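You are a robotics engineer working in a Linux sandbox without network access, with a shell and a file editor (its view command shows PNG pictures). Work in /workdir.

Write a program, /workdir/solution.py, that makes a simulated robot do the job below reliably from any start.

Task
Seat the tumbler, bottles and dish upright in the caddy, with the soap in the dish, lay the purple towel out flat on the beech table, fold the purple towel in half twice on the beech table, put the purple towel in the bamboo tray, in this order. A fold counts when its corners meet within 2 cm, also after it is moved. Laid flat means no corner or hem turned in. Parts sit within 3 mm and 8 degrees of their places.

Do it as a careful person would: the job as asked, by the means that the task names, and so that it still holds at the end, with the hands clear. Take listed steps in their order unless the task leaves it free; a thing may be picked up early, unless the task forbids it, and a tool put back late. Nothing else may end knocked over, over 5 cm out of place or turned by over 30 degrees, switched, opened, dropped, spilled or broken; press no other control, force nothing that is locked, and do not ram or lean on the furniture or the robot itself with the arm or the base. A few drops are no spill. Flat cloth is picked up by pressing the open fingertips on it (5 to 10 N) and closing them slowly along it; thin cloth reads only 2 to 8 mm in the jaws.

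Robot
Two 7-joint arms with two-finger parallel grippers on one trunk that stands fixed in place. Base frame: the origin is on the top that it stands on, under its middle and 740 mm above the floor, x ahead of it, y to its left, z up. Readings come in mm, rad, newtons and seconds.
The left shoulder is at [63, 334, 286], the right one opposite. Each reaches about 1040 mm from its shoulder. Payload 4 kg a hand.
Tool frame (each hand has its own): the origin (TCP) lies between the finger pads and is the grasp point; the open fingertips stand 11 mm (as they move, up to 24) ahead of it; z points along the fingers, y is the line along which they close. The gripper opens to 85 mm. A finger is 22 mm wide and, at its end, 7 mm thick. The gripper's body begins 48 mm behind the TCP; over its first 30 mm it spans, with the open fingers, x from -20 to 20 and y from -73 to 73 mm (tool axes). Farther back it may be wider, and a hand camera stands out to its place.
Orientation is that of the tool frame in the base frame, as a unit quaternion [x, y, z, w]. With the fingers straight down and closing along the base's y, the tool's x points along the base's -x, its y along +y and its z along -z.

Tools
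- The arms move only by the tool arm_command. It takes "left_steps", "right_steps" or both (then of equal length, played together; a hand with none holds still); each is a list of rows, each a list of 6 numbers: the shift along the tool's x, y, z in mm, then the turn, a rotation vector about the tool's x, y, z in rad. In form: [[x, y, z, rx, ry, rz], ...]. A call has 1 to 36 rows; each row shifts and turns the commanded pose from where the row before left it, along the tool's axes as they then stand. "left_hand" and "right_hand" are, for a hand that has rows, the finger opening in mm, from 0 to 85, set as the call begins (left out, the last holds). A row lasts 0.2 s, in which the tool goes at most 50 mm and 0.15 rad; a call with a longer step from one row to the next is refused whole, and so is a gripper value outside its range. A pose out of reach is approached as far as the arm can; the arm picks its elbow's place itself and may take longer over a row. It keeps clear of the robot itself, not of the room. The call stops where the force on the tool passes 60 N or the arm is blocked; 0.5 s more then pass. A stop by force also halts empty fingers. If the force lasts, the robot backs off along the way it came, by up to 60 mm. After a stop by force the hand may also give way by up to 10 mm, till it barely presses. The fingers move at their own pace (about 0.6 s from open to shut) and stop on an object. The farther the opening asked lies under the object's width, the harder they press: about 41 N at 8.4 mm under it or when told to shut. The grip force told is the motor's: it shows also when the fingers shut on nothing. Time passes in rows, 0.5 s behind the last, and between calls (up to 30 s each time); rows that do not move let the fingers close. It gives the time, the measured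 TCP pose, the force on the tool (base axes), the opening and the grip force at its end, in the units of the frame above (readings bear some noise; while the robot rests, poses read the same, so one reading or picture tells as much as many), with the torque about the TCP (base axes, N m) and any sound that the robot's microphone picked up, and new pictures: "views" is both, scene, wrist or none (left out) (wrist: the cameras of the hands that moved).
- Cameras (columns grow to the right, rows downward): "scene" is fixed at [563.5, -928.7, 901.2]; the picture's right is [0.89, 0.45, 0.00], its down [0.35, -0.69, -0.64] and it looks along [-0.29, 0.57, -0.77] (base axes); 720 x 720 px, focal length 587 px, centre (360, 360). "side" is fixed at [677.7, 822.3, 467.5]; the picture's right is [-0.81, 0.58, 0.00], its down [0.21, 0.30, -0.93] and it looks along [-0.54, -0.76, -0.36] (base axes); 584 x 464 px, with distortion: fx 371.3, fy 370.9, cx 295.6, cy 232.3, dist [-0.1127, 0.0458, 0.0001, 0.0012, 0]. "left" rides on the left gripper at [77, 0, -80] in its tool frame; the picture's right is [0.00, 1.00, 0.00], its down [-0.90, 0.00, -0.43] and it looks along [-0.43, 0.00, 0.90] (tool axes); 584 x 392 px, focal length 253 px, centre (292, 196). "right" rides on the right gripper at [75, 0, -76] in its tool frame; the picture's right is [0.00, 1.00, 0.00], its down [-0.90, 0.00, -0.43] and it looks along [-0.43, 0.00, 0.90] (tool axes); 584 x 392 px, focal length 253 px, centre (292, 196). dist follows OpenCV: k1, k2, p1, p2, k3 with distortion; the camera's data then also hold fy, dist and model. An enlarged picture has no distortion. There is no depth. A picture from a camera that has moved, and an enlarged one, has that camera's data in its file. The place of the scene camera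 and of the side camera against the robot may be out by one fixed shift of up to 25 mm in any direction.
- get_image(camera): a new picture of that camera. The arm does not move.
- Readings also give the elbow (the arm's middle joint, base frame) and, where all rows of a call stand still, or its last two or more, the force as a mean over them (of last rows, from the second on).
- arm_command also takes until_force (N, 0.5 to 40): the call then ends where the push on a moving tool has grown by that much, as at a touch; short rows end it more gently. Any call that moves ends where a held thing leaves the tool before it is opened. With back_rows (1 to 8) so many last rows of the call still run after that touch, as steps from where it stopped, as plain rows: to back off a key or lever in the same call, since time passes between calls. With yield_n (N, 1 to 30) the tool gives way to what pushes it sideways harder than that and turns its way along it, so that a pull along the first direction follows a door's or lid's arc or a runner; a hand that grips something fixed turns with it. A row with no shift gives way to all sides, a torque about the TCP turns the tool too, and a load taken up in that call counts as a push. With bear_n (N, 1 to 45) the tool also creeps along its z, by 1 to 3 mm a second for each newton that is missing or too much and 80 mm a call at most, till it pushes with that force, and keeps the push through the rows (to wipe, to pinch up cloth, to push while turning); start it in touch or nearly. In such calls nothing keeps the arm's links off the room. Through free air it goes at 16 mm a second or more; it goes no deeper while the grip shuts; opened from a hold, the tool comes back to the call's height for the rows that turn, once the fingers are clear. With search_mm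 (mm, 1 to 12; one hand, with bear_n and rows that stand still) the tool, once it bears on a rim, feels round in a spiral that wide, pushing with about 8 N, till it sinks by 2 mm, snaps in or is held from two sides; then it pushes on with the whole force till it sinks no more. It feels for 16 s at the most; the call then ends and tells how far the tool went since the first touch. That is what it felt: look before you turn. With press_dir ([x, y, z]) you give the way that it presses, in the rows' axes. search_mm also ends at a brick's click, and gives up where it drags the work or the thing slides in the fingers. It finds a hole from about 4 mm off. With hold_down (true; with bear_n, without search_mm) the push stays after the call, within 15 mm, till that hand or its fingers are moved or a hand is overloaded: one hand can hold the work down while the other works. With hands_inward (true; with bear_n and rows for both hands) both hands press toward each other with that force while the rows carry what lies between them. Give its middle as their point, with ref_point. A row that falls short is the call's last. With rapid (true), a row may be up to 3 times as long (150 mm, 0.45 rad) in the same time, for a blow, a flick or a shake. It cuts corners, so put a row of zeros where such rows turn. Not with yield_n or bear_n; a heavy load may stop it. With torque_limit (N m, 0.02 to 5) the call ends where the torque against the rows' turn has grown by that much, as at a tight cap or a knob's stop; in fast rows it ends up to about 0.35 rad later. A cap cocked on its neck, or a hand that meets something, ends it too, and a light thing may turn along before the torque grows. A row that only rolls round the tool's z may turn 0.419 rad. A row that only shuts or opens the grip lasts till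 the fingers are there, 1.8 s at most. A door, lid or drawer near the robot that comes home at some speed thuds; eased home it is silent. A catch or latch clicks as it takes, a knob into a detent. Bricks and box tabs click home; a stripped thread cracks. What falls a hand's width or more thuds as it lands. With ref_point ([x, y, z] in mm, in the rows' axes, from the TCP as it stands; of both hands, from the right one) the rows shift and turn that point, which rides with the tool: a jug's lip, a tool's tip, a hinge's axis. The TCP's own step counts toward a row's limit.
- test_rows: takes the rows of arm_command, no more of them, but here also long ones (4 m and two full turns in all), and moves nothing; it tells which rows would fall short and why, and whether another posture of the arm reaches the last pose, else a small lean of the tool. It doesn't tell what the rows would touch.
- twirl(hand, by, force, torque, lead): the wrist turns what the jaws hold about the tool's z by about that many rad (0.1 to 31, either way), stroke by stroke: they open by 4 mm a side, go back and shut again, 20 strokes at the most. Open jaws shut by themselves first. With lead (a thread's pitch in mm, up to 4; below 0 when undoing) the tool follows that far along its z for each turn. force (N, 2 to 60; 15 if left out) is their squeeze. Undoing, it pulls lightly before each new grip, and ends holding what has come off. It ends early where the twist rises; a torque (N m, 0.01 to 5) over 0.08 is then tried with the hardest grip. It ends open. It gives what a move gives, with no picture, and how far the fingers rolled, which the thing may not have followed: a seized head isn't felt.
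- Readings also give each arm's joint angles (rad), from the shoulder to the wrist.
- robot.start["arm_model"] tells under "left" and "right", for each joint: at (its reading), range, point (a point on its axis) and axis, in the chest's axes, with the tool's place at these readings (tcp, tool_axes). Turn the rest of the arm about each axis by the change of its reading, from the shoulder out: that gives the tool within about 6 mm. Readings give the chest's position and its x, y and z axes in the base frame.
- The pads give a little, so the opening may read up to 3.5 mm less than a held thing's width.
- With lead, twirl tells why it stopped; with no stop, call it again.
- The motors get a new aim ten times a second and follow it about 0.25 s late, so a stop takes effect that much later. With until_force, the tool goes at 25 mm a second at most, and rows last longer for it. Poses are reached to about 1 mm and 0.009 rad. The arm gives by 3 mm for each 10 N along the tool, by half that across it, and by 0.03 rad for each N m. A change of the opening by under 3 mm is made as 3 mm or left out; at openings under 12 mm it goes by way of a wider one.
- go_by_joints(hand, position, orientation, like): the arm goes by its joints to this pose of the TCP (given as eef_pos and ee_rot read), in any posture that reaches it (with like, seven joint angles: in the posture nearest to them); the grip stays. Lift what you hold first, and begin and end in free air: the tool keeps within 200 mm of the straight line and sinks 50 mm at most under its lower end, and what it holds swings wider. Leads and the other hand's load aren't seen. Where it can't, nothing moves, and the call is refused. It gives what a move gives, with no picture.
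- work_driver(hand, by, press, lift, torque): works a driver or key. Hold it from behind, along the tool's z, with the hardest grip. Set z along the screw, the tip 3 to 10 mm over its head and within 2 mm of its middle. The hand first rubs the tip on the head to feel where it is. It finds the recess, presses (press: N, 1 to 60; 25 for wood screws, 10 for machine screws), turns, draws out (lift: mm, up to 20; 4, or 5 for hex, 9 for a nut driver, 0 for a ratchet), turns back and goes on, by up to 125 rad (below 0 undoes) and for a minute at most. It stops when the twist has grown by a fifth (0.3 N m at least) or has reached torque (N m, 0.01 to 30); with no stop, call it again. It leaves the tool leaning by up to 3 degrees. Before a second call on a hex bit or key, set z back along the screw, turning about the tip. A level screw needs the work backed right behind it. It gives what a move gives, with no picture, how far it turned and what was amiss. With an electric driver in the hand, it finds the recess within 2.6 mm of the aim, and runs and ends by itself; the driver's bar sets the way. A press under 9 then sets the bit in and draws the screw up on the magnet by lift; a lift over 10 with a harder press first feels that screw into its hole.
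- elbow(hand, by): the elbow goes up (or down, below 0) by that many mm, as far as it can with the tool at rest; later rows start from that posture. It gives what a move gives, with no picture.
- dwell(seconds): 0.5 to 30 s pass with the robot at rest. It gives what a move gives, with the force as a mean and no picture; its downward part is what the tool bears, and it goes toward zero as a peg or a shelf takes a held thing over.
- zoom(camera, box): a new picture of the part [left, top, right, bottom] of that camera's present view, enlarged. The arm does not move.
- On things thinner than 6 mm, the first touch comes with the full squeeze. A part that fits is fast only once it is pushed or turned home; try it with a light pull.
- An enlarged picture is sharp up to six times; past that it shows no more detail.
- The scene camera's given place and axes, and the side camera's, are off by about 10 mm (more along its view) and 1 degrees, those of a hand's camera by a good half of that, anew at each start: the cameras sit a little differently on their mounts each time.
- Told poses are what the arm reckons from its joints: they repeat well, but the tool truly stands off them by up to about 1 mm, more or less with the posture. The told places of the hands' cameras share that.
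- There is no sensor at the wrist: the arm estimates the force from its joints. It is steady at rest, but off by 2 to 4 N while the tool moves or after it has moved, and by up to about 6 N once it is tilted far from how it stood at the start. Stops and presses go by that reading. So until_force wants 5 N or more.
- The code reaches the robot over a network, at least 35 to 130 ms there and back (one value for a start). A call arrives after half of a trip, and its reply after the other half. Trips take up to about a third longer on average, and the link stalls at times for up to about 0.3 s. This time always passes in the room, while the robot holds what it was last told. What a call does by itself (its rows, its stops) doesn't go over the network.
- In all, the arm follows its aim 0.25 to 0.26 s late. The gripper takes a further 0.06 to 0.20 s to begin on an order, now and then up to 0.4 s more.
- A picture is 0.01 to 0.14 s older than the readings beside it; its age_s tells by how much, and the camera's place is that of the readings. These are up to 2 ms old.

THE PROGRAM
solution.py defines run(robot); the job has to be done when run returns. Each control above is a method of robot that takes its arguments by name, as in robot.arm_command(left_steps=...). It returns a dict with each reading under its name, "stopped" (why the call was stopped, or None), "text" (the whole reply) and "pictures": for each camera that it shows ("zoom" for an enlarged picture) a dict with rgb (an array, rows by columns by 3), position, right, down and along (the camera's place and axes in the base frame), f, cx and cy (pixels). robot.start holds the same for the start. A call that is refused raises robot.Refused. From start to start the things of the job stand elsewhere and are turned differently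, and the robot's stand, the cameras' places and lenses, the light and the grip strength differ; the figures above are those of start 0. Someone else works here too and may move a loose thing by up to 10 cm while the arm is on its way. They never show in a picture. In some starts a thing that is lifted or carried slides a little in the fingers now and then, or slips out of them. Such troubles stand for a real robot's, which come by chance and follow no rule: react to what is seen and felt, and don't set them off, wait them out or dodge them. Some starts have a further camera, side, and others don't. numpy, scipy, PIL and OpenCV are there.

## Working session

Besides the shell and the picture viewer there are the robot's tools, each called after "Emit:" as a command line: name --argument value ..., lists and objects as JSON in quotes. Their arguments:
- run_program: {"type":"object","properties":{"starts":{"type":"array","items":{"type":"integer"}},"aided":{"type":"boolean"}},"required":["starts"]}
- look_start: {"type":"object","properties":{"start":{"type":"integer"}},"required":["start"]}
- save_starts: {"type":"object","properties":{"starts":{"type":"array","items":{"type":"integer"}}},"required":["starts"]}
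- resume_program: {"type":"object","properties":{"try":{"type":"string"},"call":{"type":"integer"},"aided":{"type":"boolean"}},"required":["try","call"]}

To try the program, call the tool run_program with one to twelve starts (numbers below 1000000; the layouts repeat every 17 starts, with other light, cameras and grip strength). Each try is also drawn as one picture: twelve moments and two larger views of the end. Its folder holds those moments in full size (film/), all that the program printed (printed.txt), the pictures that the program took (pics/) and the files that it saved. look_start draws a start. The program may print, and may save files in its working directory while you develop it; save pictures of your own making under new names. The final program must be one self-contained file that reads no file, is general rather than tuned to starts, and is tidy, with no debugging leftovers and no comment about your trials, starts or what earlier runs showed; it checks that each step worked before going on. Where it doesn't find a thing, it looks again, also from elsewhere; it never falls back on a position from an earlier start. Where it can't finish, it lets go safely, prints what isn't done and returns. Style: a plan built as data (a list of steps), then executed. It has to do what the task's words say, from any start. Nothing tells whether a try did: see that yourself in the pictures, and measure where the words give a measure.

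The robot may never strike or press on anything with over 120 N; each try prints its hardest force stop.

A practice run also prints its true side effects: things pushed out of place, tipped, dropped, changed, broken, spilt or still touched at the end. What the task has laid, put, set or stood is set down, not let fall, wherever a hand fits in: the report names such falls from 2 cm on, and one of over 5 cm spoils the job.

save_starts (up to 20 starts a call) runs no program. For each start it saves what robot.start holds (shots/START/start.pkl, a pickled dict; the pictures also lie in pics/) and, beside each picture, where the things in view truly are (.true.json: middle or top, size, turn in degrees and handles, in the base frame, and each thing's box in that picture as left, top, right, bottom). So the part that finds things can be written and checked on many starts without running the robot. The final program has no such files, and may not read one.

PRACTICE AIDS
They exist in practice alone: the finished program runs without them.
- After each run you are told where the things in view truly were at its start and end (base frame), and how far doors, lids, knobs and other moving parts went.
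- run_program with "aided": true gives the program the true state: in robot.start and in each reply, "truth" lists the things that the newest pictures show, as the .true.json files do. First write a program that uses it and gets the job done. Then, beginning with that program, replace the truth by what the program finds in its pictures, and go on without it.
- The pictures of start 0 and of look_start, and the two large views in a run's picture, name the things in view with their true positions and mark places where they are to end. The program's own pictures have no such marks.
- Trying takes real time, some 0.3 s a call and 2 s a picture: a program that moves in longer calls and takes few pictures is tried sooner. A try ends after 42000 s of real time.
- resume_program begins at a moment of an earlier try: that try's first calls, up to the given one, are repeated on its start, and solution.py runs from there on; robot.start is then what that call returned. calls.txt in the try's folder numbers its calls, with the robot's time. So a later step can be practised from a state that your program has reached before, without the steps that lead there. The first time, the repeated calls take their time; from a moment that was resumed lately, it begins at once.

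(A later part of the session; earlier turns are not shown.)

```bash
cd /workdir/runs; python3 /tmp/f1.py 022_* 023_* 027_* 2>&1 | cut -c1-200; python3 /tmp/f2.py 022_* 023_* 027_* 2>&1 | cut -c1-220; cat /tmp/f2.py
```

```text
2_start17  z 3, 9 W294/295 grip (-22, 19)(-22,-14) w13.0,6.5             place ( 64,  6)( 48,-20) cor ( 66,-11)( 49,-12) open ( 70,-12)( 13,-17) end ( -5, -6)( -9,-12)
2_start19  z 9,10 W295/298 grip (-20, 15)(-19,-15) w4.8,3.2              place ( 61,  3)( 54,-28) cor ( 62, -8)( 54,-27) open ( 73,-13)( 85,-20) end (  5,-10)(-20,-21)
2_start20  z 3, 6 W293/296 grip (-19, 14)(-21,-15) w7.6,5.2              place ( 58,  7)( 50,-23) cor ( 61, -7)( 51,-13) open (  5, -5)( -5, -8) end (  5, -5)( -6, -9)
2_start22  z 9, 3 W297/294 grip (-17, 14)(-18,-16) w2.7,4.7              place ( 62, 16)( 47,-15) cor ( 63, 27)( 48, -6) open ( 96, 19)( 46, -3) end (-10, 10)( -2, -6)
2_start22  z 9, 3 W297/294 grip (-17, 14)(-18,-16) w8.6,9.0              place (207, 69)( 20, -4) cor ( -8,  8)(  0,  0) open ( 96, 19)( 46, -3) end ( -9,  8)( -1,-26)
3_start23  z 8, 4 W296/295 grip (-17, 14)(-22,-16) w3.2,12.1             place ( 56,  2)( 56,-24) cor ( 56, -2)( 58, -9) open ( 18,-12)(-11,-19) end ( 18,-13)(-11,-19)
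3_start24  z 3, 9 W292/294 grip (-20, 19)(-20,-11) w6.0,7.2              place ( 58,  6)( 54,-21) cor ( 59,-14)( 56,-12) open ( -1,-12)( -3,-17) end ( -1,-12)( -3,-17)
3_start24  z 3, 6 W295/295 grip (-17, 19)(-20,-18) w7.2,6.0              place ( 54,  4)( 56,-26) cor ( 55, -9)( 57,-21) open (  3, -6)(  2,-11) end (  3, -6)(  3,-11)
3_start25  z 8, 8 W293/298 grip (-21, 14)(-22,-16) w6.1,6.7              place ( 58,  4)( 53,-24) cor ( 60, -5)( 56,-19) open ( 38, -4)(  3,-21) end (  1, -9)( -7,-12)
3_start26  z 3, 9 W294/295 grip (-18, 14)(-21,-18) w4.8,6.4              place ( 56, -1)( 58,-25) cor ( 57,-14)( 60,-12) open ( -4, -6)( -6, -8) end ( -4, -6)( -6, -8)
3_start26  z 6, 7 W295/297 grip (-20, 18)(-23,-14) w6.0,6.4              place ( 60,  7)( 55,-24) cor ( 62, -7)( 57,-18) open (  7,-13)( -2,-21) end (  7,-13)( -2,-22)
3_start27  z 3,10 W295/296 grip (-20, 12)(-20,-16) w6.0,6.5              place ( 54,  2)( 55,-23) cor ( 57,-13)( 57,-18) open ( 56,-12)( 32,-25) end ( -3,-10)( -3,-19)
3_start28  z 3, 8 W294/296 grip (-20, 15)(-22,-17) w6.0,8.4              place ( 57,  7)( 59,-22) cor ( 59, -5)( 61,-13) open (  2,-10)( -3,-17) end (  2,-10)( -3,-17)
7_start18  z 3, 9 W297/296 grip (-20, 19)(-20,-15) w6.0,6.8              place ( 61, -2)( 54,-26) cor ( 64,-20)( 56,-17) open ( -8,-15)(-10,-20) end ( -8,-15)(-10,-20)
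7_start41  z 3, 7 W295/293 grip (-17, 16)(-19,-15) w6.1,4.0              place ( 60,  7)( 53,-18) cor ( 62, -8)( 53, -8) open ( 11,-10)( 16,-12) end ( 10,-10)( 16,-12)
7_start41  z 3, 7 W295/293 grip (-17, 16)(-19,-15) w10.1,8.8             place (206, 80)( 11,  0) cor ( 10, -7)( 12, -1) open ( 11,-10)( 16,-12) end (  6,-11)(  4,-22)
7_start42  z 5, 5 W298/295 grip (-21, 16)(-21,-16) w11.6,6.4             place ( 57,  0)( 51,-27) cor ( 60,-12)( 52,-13) open ( -5,-10)( -7,-17) end ( -5,-10)( -7,-17)
7_start43  z 3, 8 W293/298 grip (-19, 16)(-23,-17) w6.7,6.4              place ( 59,  1)( 56,-26) cor ( 62,-17)( 59,-20) open ( -4,-11)( -6,-14) end ( -4,-11)( -6,-15)
7_start43  z 3, 8 W293/298 grip (-19, 16)(-23,-17) w20.5,22.1            place (207, 70)(  8, -2) cor ( -2, -9)( -1, -1) open ( -4,-11)( -6,-14) end ( -1, -2)( -1,-19)
== 022_start17
RECT                                            L1 [  65. -210.] 2-1 [495.  -4.] 3-4 [494.  -5.] 4-1 [  3. 295.] z [4. 3. 9. 8.]
224_take_pinch     [540,66,27][538,-195,26]     L1 [  65. -210.] 2-1 [495.  -4.] 3-4 [494.  -5.] 4-1 [  3. 295.] z [4. 3. 9. 8.]
225_take_pinch     [540,66,20][538,-195,23]     L1 [  65. -210.] 2-1 [495.  -4.] 3-4 [493.  -5.] 4-1 [  3. 295.] z [4. 3. 9. 8.]
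226_take_pinch     [540,65,27][540,-195,28]     L1 [  90. -215.] 2-1 [454.   2.] 3-4 [448.  -8.] 4-1 [  4. 296.] z [ 4.  5. 20.  8.]
227_fold_over_take [547,75,207][546,-188,206]   L1 [ 286. -203.] 2-1 [262.  -4.] 3-4 [254.  -9.] 4-1 [  8. 296.] z [  4. 183. 201.   8.]
   # far [ 280.3 -199.6] [288.2  95.1] shifts [-7.1 -9.8  0. ] [-10.9  -4.1   0. ]
230_fold_lengthwis [342,73,47][346,-194,47]     L1 [ 282. -200.] 2-1 [ 66. -11.] 3-4 [ 49. -12.] 4-1 [ 12. 293.] z [ 4. 25. 40.  8.]
231_fold_over_brus [342,73,46][346,-194,46]     L1 [ 282. -200.] 2-1 [ 70. -12.] 3-4 [ 21. -17.] 4-1 [ 12. 293.] z [ 4. 19. 43.  8.]
232_fold_over_brus [375,73,81][379,-195,82]     L1 [ 282. -200.] 2-1 [ 70. -12.] 3-4 [ 13. -17.] 4-1 [ 12. 293.] z [ 4. 19. 41.  8.]
234_fold_over_brus [374,73,81][379,-195,82]     L1 [ 282. -201.] 2-1 [-5. -6.] 3-4 [ -9. -12.] 4-1 [ 12. 294.] z [ 4. 13.  7.  4.]
235_fold_over_brus [257,74,43][262,-192,42]     L1 [ 282. -201.] 2-1 [-5. -6.] 3-4 [ -9. -12.] 4-1 [ 12. 294.] z [ 4. 13.  7.  4.]
237_brush_open_ris [257,134,260][262,-252,260]  L1 [ 282. -201.] 2-1 [-5. -6.] 3-4 [ -9. -12.] 4-1 [ 12. 294.] z [ 4. 13.  7.  4.]
FOLD1                                           L1 [ 282. -201.] 2-1 [-5. -6.] 3-4 [ -9. -12.] 4-1 [ 12. 294.] z [ 4. 13.  7.  4.]
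245_take_pinch     [303,69,31][505,62,32]       L1 [ 282. -201.] 2-1 [-5. -6.] 3-4 [ -9. -12.] 4-1 [ 12. 294.] z [ 4. 13.  7.  4.]
246_take_pinch     [304,68,23][506,60,23]       L1 [ 282. -201.] 2-1 [-5. -6.] 3-4 [ -9. -12.] 4-1 [ 12. 294.] z [ 4. 13.  7.  4.]
247_take_pinch     [305,65,29][509,60,30]       L1 [ 283. -173.] 2-1 [-4. -8.] 3-4 [-6.  3.] 4-1 [ 18. 238.] z [ 3.  8. 52.  6.]
248_fold_over_take [295,-18,115][496,-20,112]   L1 [ 283. -174.] 2-1 [-3. -7.] 3-4 [-5. -2.] 4-1 [  8. 159.] z [  3.  10. 140.  92.]
   # far [ 522.6 -183.2] [ 284.2 -186.7] shifts [-4.2 -3.9  0. ] [ 3.5 -6.5  0. ]
251_fold_across_fo [296,-109,57][491,-106,57]   L1 [ 283. -175.] 2-1 [-3. -8.] 3-4 [-7. -1.] 4-1 [10. 68.] z [ 3. 10. 81. 34.]
252_fold_over_brus [296,-109,57][491,-106,57]   L1 [ 283. -175.] 2-1 [-3. -8.] 3-4 [ -3. -25.] 4-1 [ 0. 71.] z [ 3. 10. 41. 34.]
253_fold_over_brus [298,-76,93][492,-73,96]     L1 [ 283. -175.] 2-1 [-4. -8.] 3-4 [  0. -86.] 4-1 [ 0. 71.] z [ 3.  9. 19. 34.]
255_fold_over_brus [298,-76,92][492,-74,96]     L1 [ 283. -175.] 2-1 [-4. -8.] 3-4 [  0. -86.] 4-1 [ 0. 71.] z [ 3.  9. 19. 34.]
256_fold_over_brus [293,-194,53][489,-191,57]   L1 [ 283. -175.] 2-1 [-4. -8.] 3-4 [  0. -17.] 4-1 [0. 2.] z [ 3.  9. 19. 23.]
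258_brush_open_ris [293,-134,260][488,-251,260] L1 [ 283. -175.] 2-1 [-4. -8.] 3-4 [  0. -17.] 4-1 [0. 2.] z [ 3.  9. 19. 23.]
FOLD2                                           L1 [ 283. -175.] 2-1 [-4. -8.] 3-4 [  0. -17.] 4-1 [0. 2.] z [ 3.  9. 19. 23.]
== 022_start19
RECT                                            L1 [  64. -208.] 2-1 [495.  -1.] 3-4 [495.  -4.] 4-1 [  0. 298.] z [ 3.  9. 10.  3.]
215_take_pinch     [540,71,26][539,-194,26]     L1 [  64. -208.] 2-1 [495.  -1.] 3-4 [495.  -4.] 4-1 [  0. 298.] z [ 3.  9. 10.  3.]
216_take_pinch     [541,71,21][539,-194,21]     L1 [  64. -208.] 2-1 [495.  -1.] 3-4 [495.  -4.] 4-1 [  0. 298.] z [ 3. 10. 11.  3.]
217_take_pinch     [541,69,27][539,-194,27]     L1 [  94. -209.] 2-1 [446.   4.] 3-4 [447. -22.] 4-1 [ -1. 297.] z [ 3. 20. 34.  3.]
218_take_pinch                                  L1 [  94. -209.] 2-1 [446.   4.] 3-4 [472. -17.] 4-1 [ -1. 297.] z [ 3. 20. 29.  3.]
219_take_pinch                                  L1 [  94. -209.] 2-1 [446.   4.] 3-4 [473. -17.] 4-1 [ -1. 297.] z [ 3. 20. 28.  3.]
220_take_pinch                                  L1 [  95. -200.] 2-1 [445.  -5.] 3-4 [430. -24.] 4-1 [ 14. 296.] z [ 3. 20. 26.  3.]
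221_fold_over_take [544,76,204][544,-187,205]   L1 [ 289. -185.] 2-1 [256. -13.] 3-4 [237. -35.] 4-1 [ 19. 297.] z [  3. 198. 203.   3.]
   # far [ 285.  -183.5] [308.6 109.3] shifts [-2.   2.7  0. ] [8.1 7.1 0. ]
225_fold_lengthwis [361,84,45][350,-182,46]     L1 [ 289. -185.] 2-1 [62. -8.] 3-4 [ 54. -27.] 4-1 [ 18. 297.] z [ 3. 39. 45.  3.]
226_fold_over_brus [361,84,45][351,-182,46]     L1 [ 289. -185.] 2-1 [ 73. -13.] 3-4 [ 79. -26.] 4-1 [ 18. 297.] z [ 3. 32. 39.  3.]
227_fold_over_brus [394,84,82][383,-182,82]     L1 [ 289. -185.] 2-1 [ 73. -13.] 3-4 [ 85. -20.] 4-1 [ 18. 297.] z [ 3. 32. 18.  3.]
229_fold_over_brus [394,84,82][384,-182,82]     L1 [ 289. -185.] 2-1 [ 73. -13.] 3-4 [ 85. -20.] 4-1 [ 18. 297.] z [ 3. 32. 18.  3.]
230_fold_over_brus [277,86,42][267,-181,42]     L1 [ 291. -192.] 2-1 [  5. -10.] 3-4 [  4. -31.] 4-1 [-21. 289.] z [ 3.  6. 33.  3.]
232_brush_open_ris [276,146,260][267,-241,260]  L1 [ 291. -192.] 2-1 [  5. -10.] 3-4 [-20. -21.] 4-1 [-21. 289.] z [ 3.  6. 13.  3.]
FOLD1                                           L1 [ 291. -192.] 2-1 [  5. -10.] 3-4 [-20. -21.] 4-1 [-21. 289.] z [ 3.  6. 13.  3.]
240_take_pinch     [272,70,30][476,89,31]       L1 [ 291. -192.] 2-1 [  5. -10.] 3-4 [-20. -21.] 4-1 [-21. 289.] z [ 3.  6. 13.  3.]
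241_take_pinch     [273,70,25][476,88,23]       L1 [ 291. -192.] 2-1 [  5. -10.] 3-4 [-20. -21.] 4-1 [-21. 289.] z [ 3.  6. 13.  3.]
242_take_pinch     [274,70,31][477,90,31]       L1 [ 295. -175.] 2-1 [ 6. -8.] 3-4 [-17.   0.] 4-1 [-20. 246.] z [ 3.  5. 43.  7.]
243_fold_over_take [283,-18,116][483,5,112]     L1 [ 295. -175.] 2-1 [ 6. -8.] 3-4 [-16.  -4.] 4-1 [-11. 160.] z [  3.   5. 129.  92.]
   # far [ 543.8 -143.4] [ 307.  -188.1] shifts [-0.4  0.4  0. ] [  6.4 -11.3   0. ]
246_fold_across_fo [302,-111,58][495,-74,57]    L1 [ 295. -175.] 2-1 [ 6. -7.] 3-4 [-16.  -4.] 4-1 [ 8. 67.] z [ 3.  5. 70. 33.]
247_fold_over_brus [302,-110,57][495,-74,57]    L1 [ 295. -175.] 2-1 [ 6. -8.] 3-4 [-13. -17.] 4-1 [ 3. 74.] z [ 3.  5. 54. 27.]
248_fold_over_brus [298,-77,93][490,-42,97]     L1 [ 295. -175.] 2-1 [ 6. -8.] 3-4 [-13. -17.] 4-1 [ 3. 74.] z [ 3.  5. 54. 27.]
250_fold_over_brus [298,-77,92][490,-42,97]     L1 [ 295. -175.] 2-1 [ 6. -8.] 3-4 [-13. -17.] 4-1 [ 3. 74.] z [ 3.  5. 54. 27.]
251_fold_over_brus [314,-194,52][507,-157,57]   L1 [ 292. -172.] 2-1 [ 5. -8.] 3-4 [-16. -17.] 4-1 [16.  8.] z [ 3.  6. 15. 27.]
253_brush_open_ris [314,-134,262][506,-219,260] L1 [ 292. -172.] 2-1 [ 5. -8.] 3-4 [-15. -17.] 4-1 [15.  8.] z [ 3.  6. 15. 27.]
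FOLD2                                           L1 [ 292. -172.] 2-1 [ 5. -8.] 3-4 [-15. -17.] 4-1 [15.  8.] z [ 3.  6. 15. 27.]
== 022_start20
RECT                                            L1 [  65. -207.] 2-1 [493.   2.] 3-4 [496.  -1.] 4-1 [  0. 296.] z [3. 3. 6. 5.]
227_take_pinch     [540,73,26][539,-191,27]     L1 [  65. -207.] 2-1 [493.   2.] 3-4 [496.  -1.] 4-1 [  0. 296.] z [3. 3. 6. 5.]
228_take_pinch     [540,73,21][539,-191,21]     L1 [  65. -207.] 2-1 [493.   2.] 3-4 [496.  -1.] 4-1 [  0. 296.] z [3. 4. 6. 5.]
229_take_pinch     [540,71,27][540,-190,26]     L1 [  93. -209.] 2-1 [449.   5.] 3-4 [448.  -7.] 4-1 [ -1. 297.] z [ 3. 16. 18.  5.]
230_fold_over_take [546,79,206][545,-186,206]   L1 [ 293. -204.] 2-1 [254.   4.] 3-4 [257.  -3.] 4-1 [ -3. 296.] z [  3. 195. 197.   5.]
   # far [ 286.5 -203.6] [286.   91.6] shifts [ -0.7 -12.2   0. ] [-12.8  -6.1   0. ]
233_fold_lengthwis [340,69,47][351,-197,46]     L1 [ 293. -204.] 2-1 [61. -7.] 3-4 [ 51. -13.] 4-1 [ -3. 296.] z [ 3. 36. 38.  5.]
234_fold_over_brus [340,71,47][351,-197,46]     L1 [ 293. -204.] 2-1 [38.  7.] 3-4 [ 27. -19.] 4-1 [ -3. 296.] z [ 3. 49. 45.  5.]
235_fold_over_brus [373,72,81][384,-198,82]     L1 [ 293. -204.] 2-1 [ 5. -5.] 3-4 [-5. -8.] 4-1 [ -3. 296.] z [ 3. 13. 10.  3.]
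237_fold_over_brus [373,71,81][384,-198,82]     L1 [ 293. -204.] 2-1 [ 5. -5.] 3-4 [-5. -8.] 4-1 [ -3. 296.] z [ 3. 13. 10.  3.]
238_fold_over_brus [255,70,41][267,-196,42]     L1 [ 293. -204.] 2-1 [ 5. -5.] 3-4 [-6. -9.] 4-1 [ -3. 296.] z [ 3. 13. 10.  3.]
240_brush_open_ris [256,132,260][267,-256,259]  L1 [ 293. -204.] 2-1 [ 5. -5.] 3-4 [-6. -9.] 4-1 [ -3. 296.] z [ 3. 13. 10.  3.]
FOLD1                                           L1 [ 293. -204.] 2-1 [ 5. -5.] 3-4 [-6. -9.] 4-1 [ -3. 296.] z [ 3. 13. 10.  3.]
248_take_pinch     [300,63,32][507,65,31]       L1 [ 293. -204.] 2-1 [ 5. -5.] 3-4 [-6. -9.] 4-1 [ -3. 296.] z [ 3. 13. 10.  3.]
249_take_pinch     [300,63,23][507,64,22]       L1 [ 293. -204.] 2-1 [ 5. -5.] 3-4 [-6. -9.] 4-1 [ -3. 296.] z [ 3. 13. 10.  3.]
250_take_pinch     [302,60,28][510,64,28]       L1 [ 295. -176.] 2-1 [ 6. -6.] 3-4 [-6.  2.] 4-1 [  0. 236.] z [ 3. 13. 16.  7.]
251_fold_over_take [301,-21,114][500,-16,111]   L1 [ 295. -176.] 2-1 [ 6. -6.] 3-4 [-6.  0.] 4-1 [ -1. 157.] z [  3.  13. 102.  93.]
   # far [ 540.8 -175.6] [ 294.8 -186.6] shifts [ 1.6 -1.3  0. ] [-0.1 -3.9  0. ]
254_fold_across_fo [304,-110,56][504,-100,57]   L1 [ 295. -176.] 2-1 [ 6. -6.] 3-4 [-6.  1.] 4-1 [ 1. 68.] z [ 3. 13. 45. 36.]
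255_fold_over_brus [303,-109,56][504,-101,57]   L1 [ 295. -176.] 2-1 [ 6. -6.] 3-4 [ -3. -18.] 4-1 [-6. 73.] z [ 3. 13. 42. 29.]
256_fold_over_brus [303,-77,93][504,-68,97]     L1 [ 295. -176.] 2-1 [ 6. -7.] 3-4 [ -1. -82.] 4-1 [-6. 72.] z [ 3. 10. 15. 29.]
258_fold_over_brus [303,-77,93][504,-68,97]     L1 [ 295. -176.] 2-1 [ 6. -7.] 3-4 [ -1. -81.] 4-1 [-6. 71.] z [ 3. 10. 15. 30.]
259_fold_over_brus [305,-195,53][506,-186,56]   L1 [ 295. -176.] 2-1 [ 6. -7.] 3-4 [ -2. -17.] 4-1 [-5.  7.] z [ 3. 10. 16. 24.]
261_brush_open_ris [306,-135,260][508,-244,260] L1 [ 295. -176.] 2-1 [ 6. -7.] 3-4 [ -2. -17.] 4-1 [-5.  7.] z [ 3. 10. 16. 24.]
FOLD2                                           L1 [ 295. -176.] 2-1 [ 6. -7.] 3-4 [ -2. -17.] 4-1 [-5.  7.] z [ 3. 10. 16. 24.]
== 022_start22
RECT                                            L1 [  61. -209.] 2-1 [495.   1.] 3-4 [495.   4.] 4-1 [  2. 294.] z [3. 9. 3. 6.]
387_take_pinch     [540,73,26][539,-194,25]     L1 [  61. -209.] 2-1 [495.   1.] 3-4 [495.   4.] 4-1 [  2. 294.] z [3. 9. 3. 6.]
388_take_pinch     [540,73,20][539,-194,21]     L1 [  61. -209.] 2-1 [495.   1.] 3-4 [494.   3.] 4-1 [  2. 294.] z [ 3. 10.  5.  6.]
389_take_pinch     [540,70,26][540,-194,27]     L1 [  84. -200.] 2-1 [457.  -2.] 3-4 [442. -14.] 4-1 [ 14. 294.] z [ 3. 35. 17.  6.]
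390_take_pinch                                  L1 [  85. -200.] 2-1 [479.  15.] 3-4 [442. -14.] 4-1 [ 13. 294.] z [ 3. 26. 17.  6.]
391_take_pinch                                  L1 [  85. -200.] 2-1 [479.  15.] 3-4 [442. -14.] 4-1 [ 13. 294.] z [ 3. 24. 17.  6.]
392_take_pinch                                  L1 [ 115. -216.] 2-1 [423.  33.] 3-4 [437.   0.] 4-1 [-12. 296.] z [ 3. 33. 17.  6.]
393_fold_over_take [545,77,205][546,-186,205]   L1 [ 311. -227.] 2-1 [235.  52.] 3-4 [256.  19.] 4-1 [-22. 295.] z [  3. 212. 196.   6.]
   # far [ 309.1 -222.8] [280.6  69.5] shifts [ 20.3 -25.1   0. ] [-15.7 -23.7   0. ]
397_fold_lengthwis [336,53,45][373,-211,46]     L1 [ 311. -227.] 2-1 [63. 27.] 3-4 [48. -6.] 4-1 [-22. 295.] z [ 3. 53. 35.  6.]
398_fold_over_brus [336,53,46][374,-210,46]     L1 [ 311. -227.] 2-1 [89. 27.] 3-4 [46. -3.] 4-1 [-22. 295.] z [ 3. 38. 40.  7.]
399_fold_over_brus [370,53,82][407,-210,83]     L1 [ 311. -227.] 2-1 [96. 19.] 3-4 [46. -3.] 4-1 [-22. 295.] z [ 3. 20. 40.  7.]
401_fold_over_brus [370,53,82][407,-210,83]     L1 [ 311. -227.] 2-1 [96. 19.] 3-4 [46. -3.] 4-1 [-22. 295.] z [ 3. 20. 40.  7.]
402_fold_over_brus [252,53,42][289,-210,41]     L1 [ 278. -211.] 2-1 [23.  9.] 3-4 [-2. -6.] 4-1 [ 13. 287.] z [ 3. 18. 11.  4.]
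404_brush_open_ris [253,113,261][288,-270,260]  L1 [ 278. -211.] 2-1 [-10.  10.] 3-4 [-2. -6.] 4-1 [ 13. 287.] z [ 3. 17. 11.  4.]
< truncated lines 117-318 >
...03. -181.] 2-1 [-13. -23.] 3-4 [ -3. -22.] 4-1 [ -1. 291.] z [ -78. -120. -119.  -56.]
259_hang_from_pinc                              L1 [ 603. -181.] 2-1 [-13. -23.] 3-4 [ -2. -22.] 4-1 [ -1. 291.] z [ -78. -120. -119.  -56.]
260_hang_from_pinc                              L1 [ 603. -181.] 2-1 [-13. -23.] 3-4 [ -3. -22.] 4-1 [ -1. 291.] z [ -78. -120. -119.  -55.]
261_hang_from_pinc                              L1 [ 597. -176.] 2-1 [ -2. -20.] 3-4 [ 13. -18.] 4-1 [ -5. 294.] z [ -80. -121. -100.  -32.]
RECT                                            L1 [337. 171.] 2-1 [  31. -440.] 3-4 [-250. -260.] 4-1 [251.  82.] z [31. 12.  6. 22.]
312_hang_from_pinc                              L1 [337. 171.] 2-1 [  31. -440.] 3-4 [-250. -260.] 4-1 [251.  82.] z [31. 12.  6. 22.]
313_hang_from_pinc                              L1 [337. 171.] 2-1 [  31. -440.] 3-4 [-250. -260.] 4-1 [251.  82.] z [31. 12.  6. 22.]
314_hang_from_pinc                              L1 [337. 171.] 2-1 [  19. -442.] 3-4 [-250. -260.] 4-1 [251.  82.] z [31. 21.  6. 22.]
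346_take_pinch                                  L1 [245. -66.] 2-1 [318. 336.] 3-4 [-52. 451.] 4-1 [ 164. -203.] z [ 7.  3. 18. 27.]
347_take_pinch                                  L1 [245. -66.] 2-1 [318. 336.] 3-4 [-52. 451.] 4-1 [ 164. -203.] z [ 3.  3. 18. 27.]
348_take_pinch                                  L1 [262. -55.] 2-1 [301. 307.] 3-4 [-55. 452.] 4-1 [ 146. -214.] z [ 4.  3. 29. 27.]
349_drape_take     [538,55,492][588,-175,538]   L1 [536.  54.] 2-1 [ 49. -41.] 3-4 [-2.  0.] 4-1 [  48. -248.] z [454.  37.  83. 519.]
350_drape_take     [637,60,399][605,-181,440]   L1 [638.  62.] 2-1 [ 12. -41.] 3-4 [-42.  10.] 4-1 [ -26. -265.] z [360. -60.   9. 426.]
RECT                                            L1 [94. 70.] 2-1 [457.   5.] 3-4 [489. -18.] 4-1 [ -45. -273.] z [3. 3. 8. 3.]
357_take_pinch     [510,60,26][497,-203,26]     L1 [94. 70.] 2-1 [457.   5.] 3-4 [489. -18.] 4-1 [ -45. -273.] z [3. 3. 6. 3.]
358_take_pinch     [511,61,23][497,-203,22]     L1 [94. 70.] 2-1 [457.   5.] 3-4 [490. -18.] 4-1 [ -45. -273.] z [3. 2. 4. 3.]
359_take_pinch     [512,58,30][499,-202,27]     L1 [119.  79.] 2-1 [397.  -3.] 3-4 [447. -15.] 4-1 [ -49. -283.] z [3. 1. 3. 3.]
360_drape_take     [115,70,479][114,-192,480]   L1 [101.  71.] 2-1 [16. 17.] 3-4 [-14.  10.] 4-1 [  39. -282.] z [ 67. 451. 439.  30.]
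RECT                                            L1 [196.  77.] 2-1 [400.   9.] 3-4 [435.   9.] 4-1 [ -30. -290.] z [  3. -69. -67.   3.]
== 027_start41
RECT                                            L1 [  62. -208.] 2-1 [494.  -4.] 3-4 [495.  -2.] 4-1 [  0. 293.] z [3. 3. 7. 4.]
244_take_pinch     [538,68,26][539,-196,26]     L1 [  62. -208.] 2-1 [494.  -4.] 3-4 [495.  -2.] 4-1 [  0. 293.] z [3. 3. 7. 4.]
245_take_pinch     [538,68,21][539,-195,21]     L1 [  62. -208.] 2-1 [494.  -4.] 3-4 [494.  -2.] 4-1 [  0. 293.] z [3. 3. 8. 4.]
246_take_pinch     [537,67,27][541,-195,27]     L1 [  94. -211.] 2-1 [447.   2.] 3-4 [449.  -7.] 4-1 [ -5. 295.] z [ 3.  4. 27.  4.]
247_fold_over_take [545,72,206][544,-190,204]   L1 [ 286. -231.] 2-1 [259.  27.] 3-4 [275.  18.] 4-1 [-16. 295.] z [  3. 182. 206.   4.]
   # far [ 285.6 -225.4] [264.5  65.4] shifts [ -6.6 -37.1   0. ] [-27.8 -26.2   0. ]
251_fold_lengthwis [323,46,48][346,-224,47]     L1 [ 286. -231.] 2-1 [62. -8.] 3-4 [53. -8.] 4-1 [-16. 295.] z [ 3. 24. 48.  4.]
252_fold_over_brus [323,47,46][347,-224,46]     L1 [ 286. -231.] 2-1 [39.  6.] 3-4 [ 30. -23.] 4-1 [-16. 295.] z [ 3. 50. 39.  4.]
253_fold_over_brus [357,47,82][380,-225,82]     L1 [ 286. -231.] 2-1 [ 11. -10.] 3-4 [ 16. -12.] 4-1 [-16. 295.] z [ 3. 10. 10.  4.]
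255_fold_over_brus [356,47,82][380,-225,82]     L1 [ 286. -231.] 2-1 [ 11. -10.] 3-4 [ 16. -12.] 4-1 [-16. 295.] z [ 3. 10. 10.  4.]
256_fold_over_brus [239,48,42][264,-222,41]     L1 [ 286. -231.] 2-1 [ 10. -10.] 3-4 [ 16. -12.] 4-1 [-16. 295.] z [ 3. 11. 10.  4.]
258_brush_open_ris [250,108,260][265,-281,260]  L1 [ 286. -231.] 2-1 [ 10. -10.] 3-4 [ 16. -12.] 4-1 [-16. 295.] z [ 3. 11. 10.  4.]
FOLD1                                           L1 [ 286. -231.] 2-1 [ 10. -10.] 3-4 [ 16. -12.] 4-1 [-16. 295.] z [ 3. 11. 10.  4.]
266_take_pinch     [287,42,30][488,48,31]       L1 [ 286. -231.] 2-1 [ 10. -10.] 3-4 [ 16. -12.] 4-1 [-16. 295.] z [ 3. 11. 10.  4.]
267_take_pinch     [287,42,23][488,47,22]       L1 [ 286. -231.] 2-1 [ 10. -10.] 3-4 [ 16. -12.] 4-1 [-16. 295.] z [ 3. 11. 10.  4.]
268_take_pinch     [290,40,30][490,47,29]       L1 [ 292. -209.] 2-1 [10. -7.] 3-4 [11. -1.] 4-1 [-14. 249.] z [ 3. 11. 41.  7.]
269_fold_over_take [286,-52,118][486,-35,117]   L1 [ 292. -209.] 2-1 [10. -7.] 3-4 [12. -1.] 4-1 [-17. 158.] z [  3.  11. 129.  96.]
   # far [ 535.1 -199.1] [ 290.2 -221.1] shifts [ 3.8 -7.6  0. ] [ 1.  -8.7  0. ]
272_fold_across_fo [295,-146,56][498,-129,57]   L1 [ 292. -209.] 2-1 [10. -7.] 3-4 [12. -1.] 4-1 [-8. 63.] z [ 3. 11. 67. 34.]
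273_fold_over_brus [295,-146,56][498,-129,57]   L1 [ 292. -209.] 2-1 [10. -7.] 3-4 [ 16. -29.] 4-1 [-8. 70.] z [ 3. 11. 53. 28.]
274_fold_over_brus [293,-113,93][496,-96,97]    L1 [ 292. -209.] 2-1 [10. -7.] 3-4 [ 15. -77.] 4-1 [-8. 70.] z [ 3. 11. 17. 28.]
276_fold_over_brus [293,-113,93][496,-96,97]    L1 [ 292. -209.] 2-1 [10. -7.] 3-4 [ 15. -77.] 4-1 [-8. 70.] z [ 3. 11. 17. 28.]
277_fold_over_brus [300,-231,52][502,-213,57]   L1 [ 283. -187.] 2-1 [  6. -11.] 3-4 [  4. -22.] 4-1 [-1. 12.] z [ 3. 10. 16. 22.]
279_brush_open_ris [300,-171,260][502,-272,260] L1 [ 283. -187.] 2-1 [  6. -11.] 3-4 [  4. -22.] 4-1 [-1. 12.] z [ 3. 10. 16. 22.]
FOLD2                                           L1 [ 283. -187.] 2-1 [  6. -11.] 3-4 [  4. -22.] 4-1 [-1. 12.] z [ 3. 10. 16. 22.]
== 027_start42
RECT                                            L1 [  65. -217.] 2-1 [496.   0.] 3-4 [496.   3.] 4-1 [  0. 295.] z [3. 5. 5. 3.]
218_take_pinch     [540,65,26][540,-201,26]     L1 [  65. -217.] 2-1 [496.   0.] 3-4 [496.   3.] 4-1 [  0. 295.] z [3. 5. 5. 3.]
219_take_pinch     [541,65,21][541,-201,21]     L1 [  65. -217.] 2-1 [496.   0.] 3-4 [496.   3.] 4-1 [  0. 295.] z [3. 6. 6. 3.]
220_take_pinch     [540,62,27][541,-200,29]     L1 [  89. -220.] 2-1 [456.   6.] 3-4 [449.  -1.] 4-1 [  3. 297.] z [ 3.  5. 17.  3.]
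221_fold_over_take [545,32,203][546,-231,205]   L1 [ 284. -240.] 2-1 [265.  -3.] 3-4 [254. -11.] 4-1 [  7. 297.] z [  3. 190. 193.   3.]
   # far [ 279.8 -237.9] [285.3  55.7] shifts [-12.   -9.8   0. ] [-9.2  3.6  0. ]
224_fold_lengthwis [342,30,48][340,-239,46]     L1 [ 283. -239.] 2-1 [ 60. -12.] 3-4 [ 52. -13.] 4-1 [  8. 296.] z [ 3. 31. 37.  3.]
225_fold_over_brus [343,29,48][340,-238,47]     L1 [ 283. -239.] 2-1 [31. -8.] 3-4 [ 26. -20.] 4-1 [  8. 296.] z [ 3. 42. 45.  3.]
226_fold_over_brus [376,33,80][374,-240,81]     L1 [ 283. -239.] 2-1 [ -5. -10.] 3-4 [ -7. -17.] 4-1 [  8. 296.] z [ 3.  8. 12.  3.]
228_fold_over_brus [375,33,80][373,-240,81]     L1 [ 283. -239.] 2-1 [ -5. -10.] 3-4 [ -7. -17.] 4-1 [  8. 296.] z [ 3.  8. 12.  3.]
229_fold_over_brus [258,29,42][259,-236,42]     L1 [ 283. -239.] 2-1 [ -5. -10.] 3-4 [ -7. -17.] 4-1 [  8. 296.] z [ 3.  8. 12.  3.]
231_brush_open_ris [258,89,260][260,-296,259]   L1 [ 283. -239.] 2-1 [ -5. -10.] 3-4 [ -7. -17.] 4-1 [  8. 296.] z [ 3.  8. 12.  3.]
FOLD1                                           L1 [ 283. -239.] 2-1 [ -5. -10.] 3-4 [ -7. -17.] 4-1 [  8. 296.] z [ 3.  8. 12.  3.]
RECT                                            L1 [ 283. -239.] 2-1 [ -5. -10.] 3-4 [ -7. -17.] 4-1 [  8. 296.] z [ 3.  8. 12.  3.]
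239_take_pinch     [321,17,28][315,-227,28]     L1 [ 281. -239.] 2-1 [ -5. -10.] 3-4 [ -6. -17.] 4-1 [  9. 296.] z [ 2.  3. 10.  3.]
240_take_pinch     [322,16,27][315,-227,27]     L1 [ 281. -239.] 2-1 [ -4. -10.] 3-4 [ -6. -17.] 4-1 [  9. 296.] z [ 1.  3. 10.  3.]
241_take_pinch     [324,15,31][317,-226,32]     L1 [ 301. -239.] 2-1 [ -3. -10.] 3-4 [ -3. -19.] 4-1 [  4. 294.] z [1. 3. 8. 3.]
242_drape_take     [117,50,480][116,-191,482]   L1 [ 109. -201.] 2-1 [ -7. -12.] 3-4 [ -5. -16.] 4-1 [ -5. 290.] z [437. 445. 444. 437.]
RECT                                            L1 [ 605. -196.] 2-1 [ -8. -11.] 3-4 [ -4. -14.] 4-1 [ -8. 294.] z [ -75. -111. -102.  -55.]
250_hang_from_pinc                              L1 [ 605. -196.] 2-1 [ -8. -11.] 3-4 [ -6. -14.] 4-1 [ -8. 294.] z [ -75. -111. -102.  -55.]
251_hang_from_pinc                              L1 [ 605. -196.] 2-1 [ -8. -11.] 3-4 [ -5. -13.] 4-1 [ -7. 294.] z [ -75. -111. -102.  -54.]
252_hang_from_pinc                              L1 [ 601. -185.] 2-1 [ -5. -10.] 3-4 [ 3. -7.] 4-1 [ -7. 293.] z [ -83. -118.  -81.  -29.]
287_take_pinch                                  L1 [306. 178.] 2-1 [  99. -452.] 3-4 [-297. -312.] 4-1 [245.  81.] z [ 9. 61.  6. 37.]
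288_take_pinch                                  L1 [306. 178.] 2-1 [  99. -452.] 3-4 [-297. -313.] 4-1 [245.  81.] z [ 9. 61.  3. 37.]
289_take_pinch                                  L1 [299. 174.] 2-1 [ 106. -448.] 3-4 [-275. -290.] 4-1 [251.  75.] z [ 9. 61.  3. 36.]
290_drape_take     [556,49,491][590,-186,537]   L1 [590. -89.] 2-1 [ -10. -111.] 3-4 [-27.  65.] 4-1 [-11.  70.] z [125. 553. 452.  44.]
291_drape_take     [636,56,397][606,-191,440]   L1 [621. -87.] 2-1 [ -13. -118.] 3-4 [11. 51.] 4-1 [ 2. 92.] z [ 21. 459. 358. -51.]
RECT                                            L1 [509. -36.] 2-1 [-413. -186.] 3-4 [-451.   -2.] 4-1 [45. 91.] z [ 8. 14.  3.  3.]
298_hang_from_pinc                              L1 [509. -36.] 2-1 [-417. -186.] 3-4 [-451.   -2.] 4-1 [45. 91.] z [ 8. 18.  3.  3.]
299_hang_from_pinc                              L1 [509. -36.] 2-1 [-423. -184.] 3-4 [-451.   -2.] 4-1 [45. 91.] z [ 8. 23.  3.  3.]
300_hang_from_pinc                              L1 [500. -43.] 2-1 [-390. -161.] 3-4 [-433.    3.] 4-1 [50. 88.] z [ 8. 29.  3.  3.]
360_take_pinch                                  L1 [270. -50.] 2-1 [266. 324.] 3-4 [-31. 455.] 4-1 [ 137. -227.] z [ 9. 23.  9. 50.]
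361_take_pinch                                  L1 [269. -50.] 2-1 [267. 324.] 3-4 [-31. 455.] 4-1 [ 138. -227.] z [ 3. 23.  9. 50.]
362_take_pinch                                  L1 [288. -44.] 2-1 [251. 305.] 3-4 [-39. 453.] 4-1 [ 119. -233.] z [ 3. 22.  9. 50.]
363_drape_take     [559,49,490][592,-186,536]   L1 [559.  52.] 2-1 [ 30. -62.] 3-4 [  5. 192.] 4-1 [  27. -253.] z [448.  34. 126. 540.]
364_drape_take     [638,56,396][607,-191,439]   L1 [643.  62.] 2-1 [-19. -82.] 3-4 [ 27. 199.] 4-1 [ -33. -268.] z [354. -60.  40. 446.]
RECT                                            L1 [98. 61.] 2-1 [456. -36.] 3-4 [406. 220.] 4-1 [ -46. -256.] z [3. 3. 9. 3.]
== 027_start43
RECT                                            L1 [  62. -208.] 2-1 [495.  -4.] 3-4 [497.  -9.] 4-1 [  2. 298.] z [3. 3. 8. 3.]
359_take_pinch     [538,64,26][538,-196,25]     L1 [  62. -208.] 2-1 [495.  -4.] 3-4 [497.  -9.] 4-1 [  2. 298.] z [3. 3. 8. 3.]
360_take_pinch     [538,64,22][538,-196,21]     L1 [  62. -208.] 2-1 [495.  -4.] 3-4 [496.  -9.] 4-1 [  2. 298.] z [3. 3. 8. 3.]
361_take_pinch     [538,62,27][538,-194,29]     L1 [  91. -211.] 2-1 [449.   0.] 3-4 [449. -18.] 4-1 [ -1. 297.] z [3. 9. 2. 3.]
362_fold_over_take [545,70,207][545,-192,207]   L1 [ 289. -207.] 2-1 [259.  -2.] 3-4 [258. -14.] 4-1 [  1. 297.] z [  3. 187. 181.   3.]
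   # far [ 284.6 -205.7] [288.   90.7] shifts [ -6.5 -22.4   0. ] [-7.1 -4.6  0. ]
366_fold_lengthwis [346,64,48][347,-206,46]     L1 [ 288. -207.] 2-1 [ 62. -17.] 3-4 [ 59. -20.] 4-1 [  2. 297.] z [ 3. 27. 22.  3.]
367_fold_over_brus [345,62,48][347,-204,47]     L1 [ 288. -206.] 2-1 [39. -1.] 3-4 [ 33. -31.] 4-1 [  2. 296.] z [ 3. 50. 47.  3.]
368_fold_over_brus [377,68,81][379,-210,80]     L1 [ 288. -206.] 2-1 [ -4. -11.] 3-4 [ -6. -14.] 4-1 [  2. 296.] z [3. 9. 7. 3.]
370_fold_over_brus [377,68,81][379,-209,80]     L1 [ 288. -206.] 2-1 [ -4. -11.] 3-4 [ -6. -14.] 4-1 [  2. 296.] z [3. 9. 7. 3.]
371_fold_over_brus [261,63,42][264,-202,42]     L1 [ 288. -206.] 2-1 [ -4. -11.] 3-4 [ -6. -15.] 4-1 [  2. 296.] z [3. 9. 7. 3.]
373_brush_open_ris [261,123,260][263,-262,260]  L1 [ 288. -206.] 2-1 [ -4. -11.] 3-4 [ -6. -15.] 4-1 [  2. 296.] z [3. 9. 7. 3.]
FOLD1                                           L1 [ 288. -206.] 2-1 [ -4. -11.] 3-4 [ -6. -15.] 4-1 [  2. 296.] z [3. 9. 7. 3.]
381_take_pinch     [299,64,32][505,58,30]       L1 [ 288. -206.] 2-1 [ -4. -11.] 3-4 [ -6. -15.] 4-1 [  2. 296.] z [3. 9. 7. 3.]
382_take_pinch     [299,63,25][505,57,21]       L1 [ 288. -206.] 2-1 [ -4. -11.] 3-4 [ -6. -15.] 4-1 [  2. 296.] z [3. 9. 7. 3.]
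383_take_pinch     [301,62,31][507,56,28]       L1 [ 295. -183.] 2-1 [-2. -9.] 3-4 [-1.  2.] 4-1 [ -3. 246.] z [ 3. 10. 44.  8.]
384_fold_over_take [295,-30,119][498,-24,116]   L1 [ 295. -183.] 2-1 [-2. -9.] 3-4 [-1. -1.] 4-1 [ -9. 154.] z [  3.  10. 133.  96.]
   # far [ 537.4 -184.9] [ 295.  -196.8] shifts [ 3.6 -1.9  0. ] [ 5.2 -6.   0. ]
387_fold_across_fo [303,-123,58][502,-113,57]   L1 [ 295. -183.] 2-1 [-2. -9.] 3-4 [-1. -1.] 4-1 [ 0. 62.] z [ 3. 10. 71. 35.]
388_fold_over_brus [303,-122,57][502,-113,57]   L1 [ 295. -183.] 2-1 [-2. -9.] 3-4 [  1. -28.] 4-1 [-4. 69.] z [ 3. 10. 50. 28.]
389_fold_over_brus [303,-89,93][503,-81,97]     L1 [ 295. -183.] 2-1 [-2. -9.] 3-4 [  4. -37.] 4-1 [-4. 69.] z [ 3. 10. 55. 28.]
391_fold_over_brus [303,-89,93][502,-81,97]     L1 [ 295. -183.] 2-1 [-2. -9.] 3-4 [  4. -36.] 4-1 [-4. 69.] z [ 3. 10. 55. 28.]
392_fold_over_brus [303,-207,54][501,-197,58]   L1 [ 295. -183.] 2-1 [-2. -9.] 3-4 [ -4. -19.] 4-1 [0. 9.] z [ 3.  8. 19. 26.]
394_brush_open_ris [303,-146,260][500,-257,260] L1 [ 295. -183.] 2-1 [-2. -9.] 3-4 [ -4. -19.] 4-1 [0. 9.] z [ 3.  8. 19. 26.]
FOLD2                                           L1 [ 295. -183.] 2-1 [-2. -9.] 3-4 [ -4. -19.] 4-1 [0. 9.] z [ 3.  8. 19. 26.]
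# offsets of the four corners through fold 1 and 2 (L1 = bottom right, L2 = top right, L3 = top left, L4 = bottom left)
import sys,re,numpy as np
np.set_printoptions(precision=0,suppress=True,linewidth=200)
get=lambda l: np.array(eval(re.search(r'\(\[\[.*\]\]',l).group(0)[1:]),float)
for run in sys.argv[1:]:
    L=open(run+'/log.txt').read().split('\n'); I=[k for k,l in enumerate(L) if l.startswith('FOLD1')]
    if not I: continue
    i=I[-1]; r=[k for k,l in enumerate(L[:i]) if l.startswith('RECT')][-1]; c=get(L[r]); m=c.mean(0)
    o=np.argsort(np.arctan2(c[:,1]-m[1],c[:,0]-m[0]))
    print('==',run)
    for l in L[r:]:
        if '[[' in l and re.search(r'pinch|_take |fold_over |brush_open |open_rise|^FOLD|^RECT|^TRAY',l) and 'PIC' not in l and 'put_in' not in l:
            c=get(l)[o]; g=re.search(r'L(\[.*?\])w([\d.]+)F\d+ R(\[.*?\])w([\d.]+)',l)
            print(l.split()[0][:18].ljust(18),(g.group(1)+g.group(3)).replace(' ','').ljust(28) if g else ' '*28,'L1',c[0,:2],'2-1',c[1,:2]-c[0,:2],'3-4',c[2,:2]-c[3,:2],'4-1',c[3,:2]-c[0,:2],'z',c[:,2])
        elif '# far' in l: print(l)
        if l[:5]=='FOLD2': break
```

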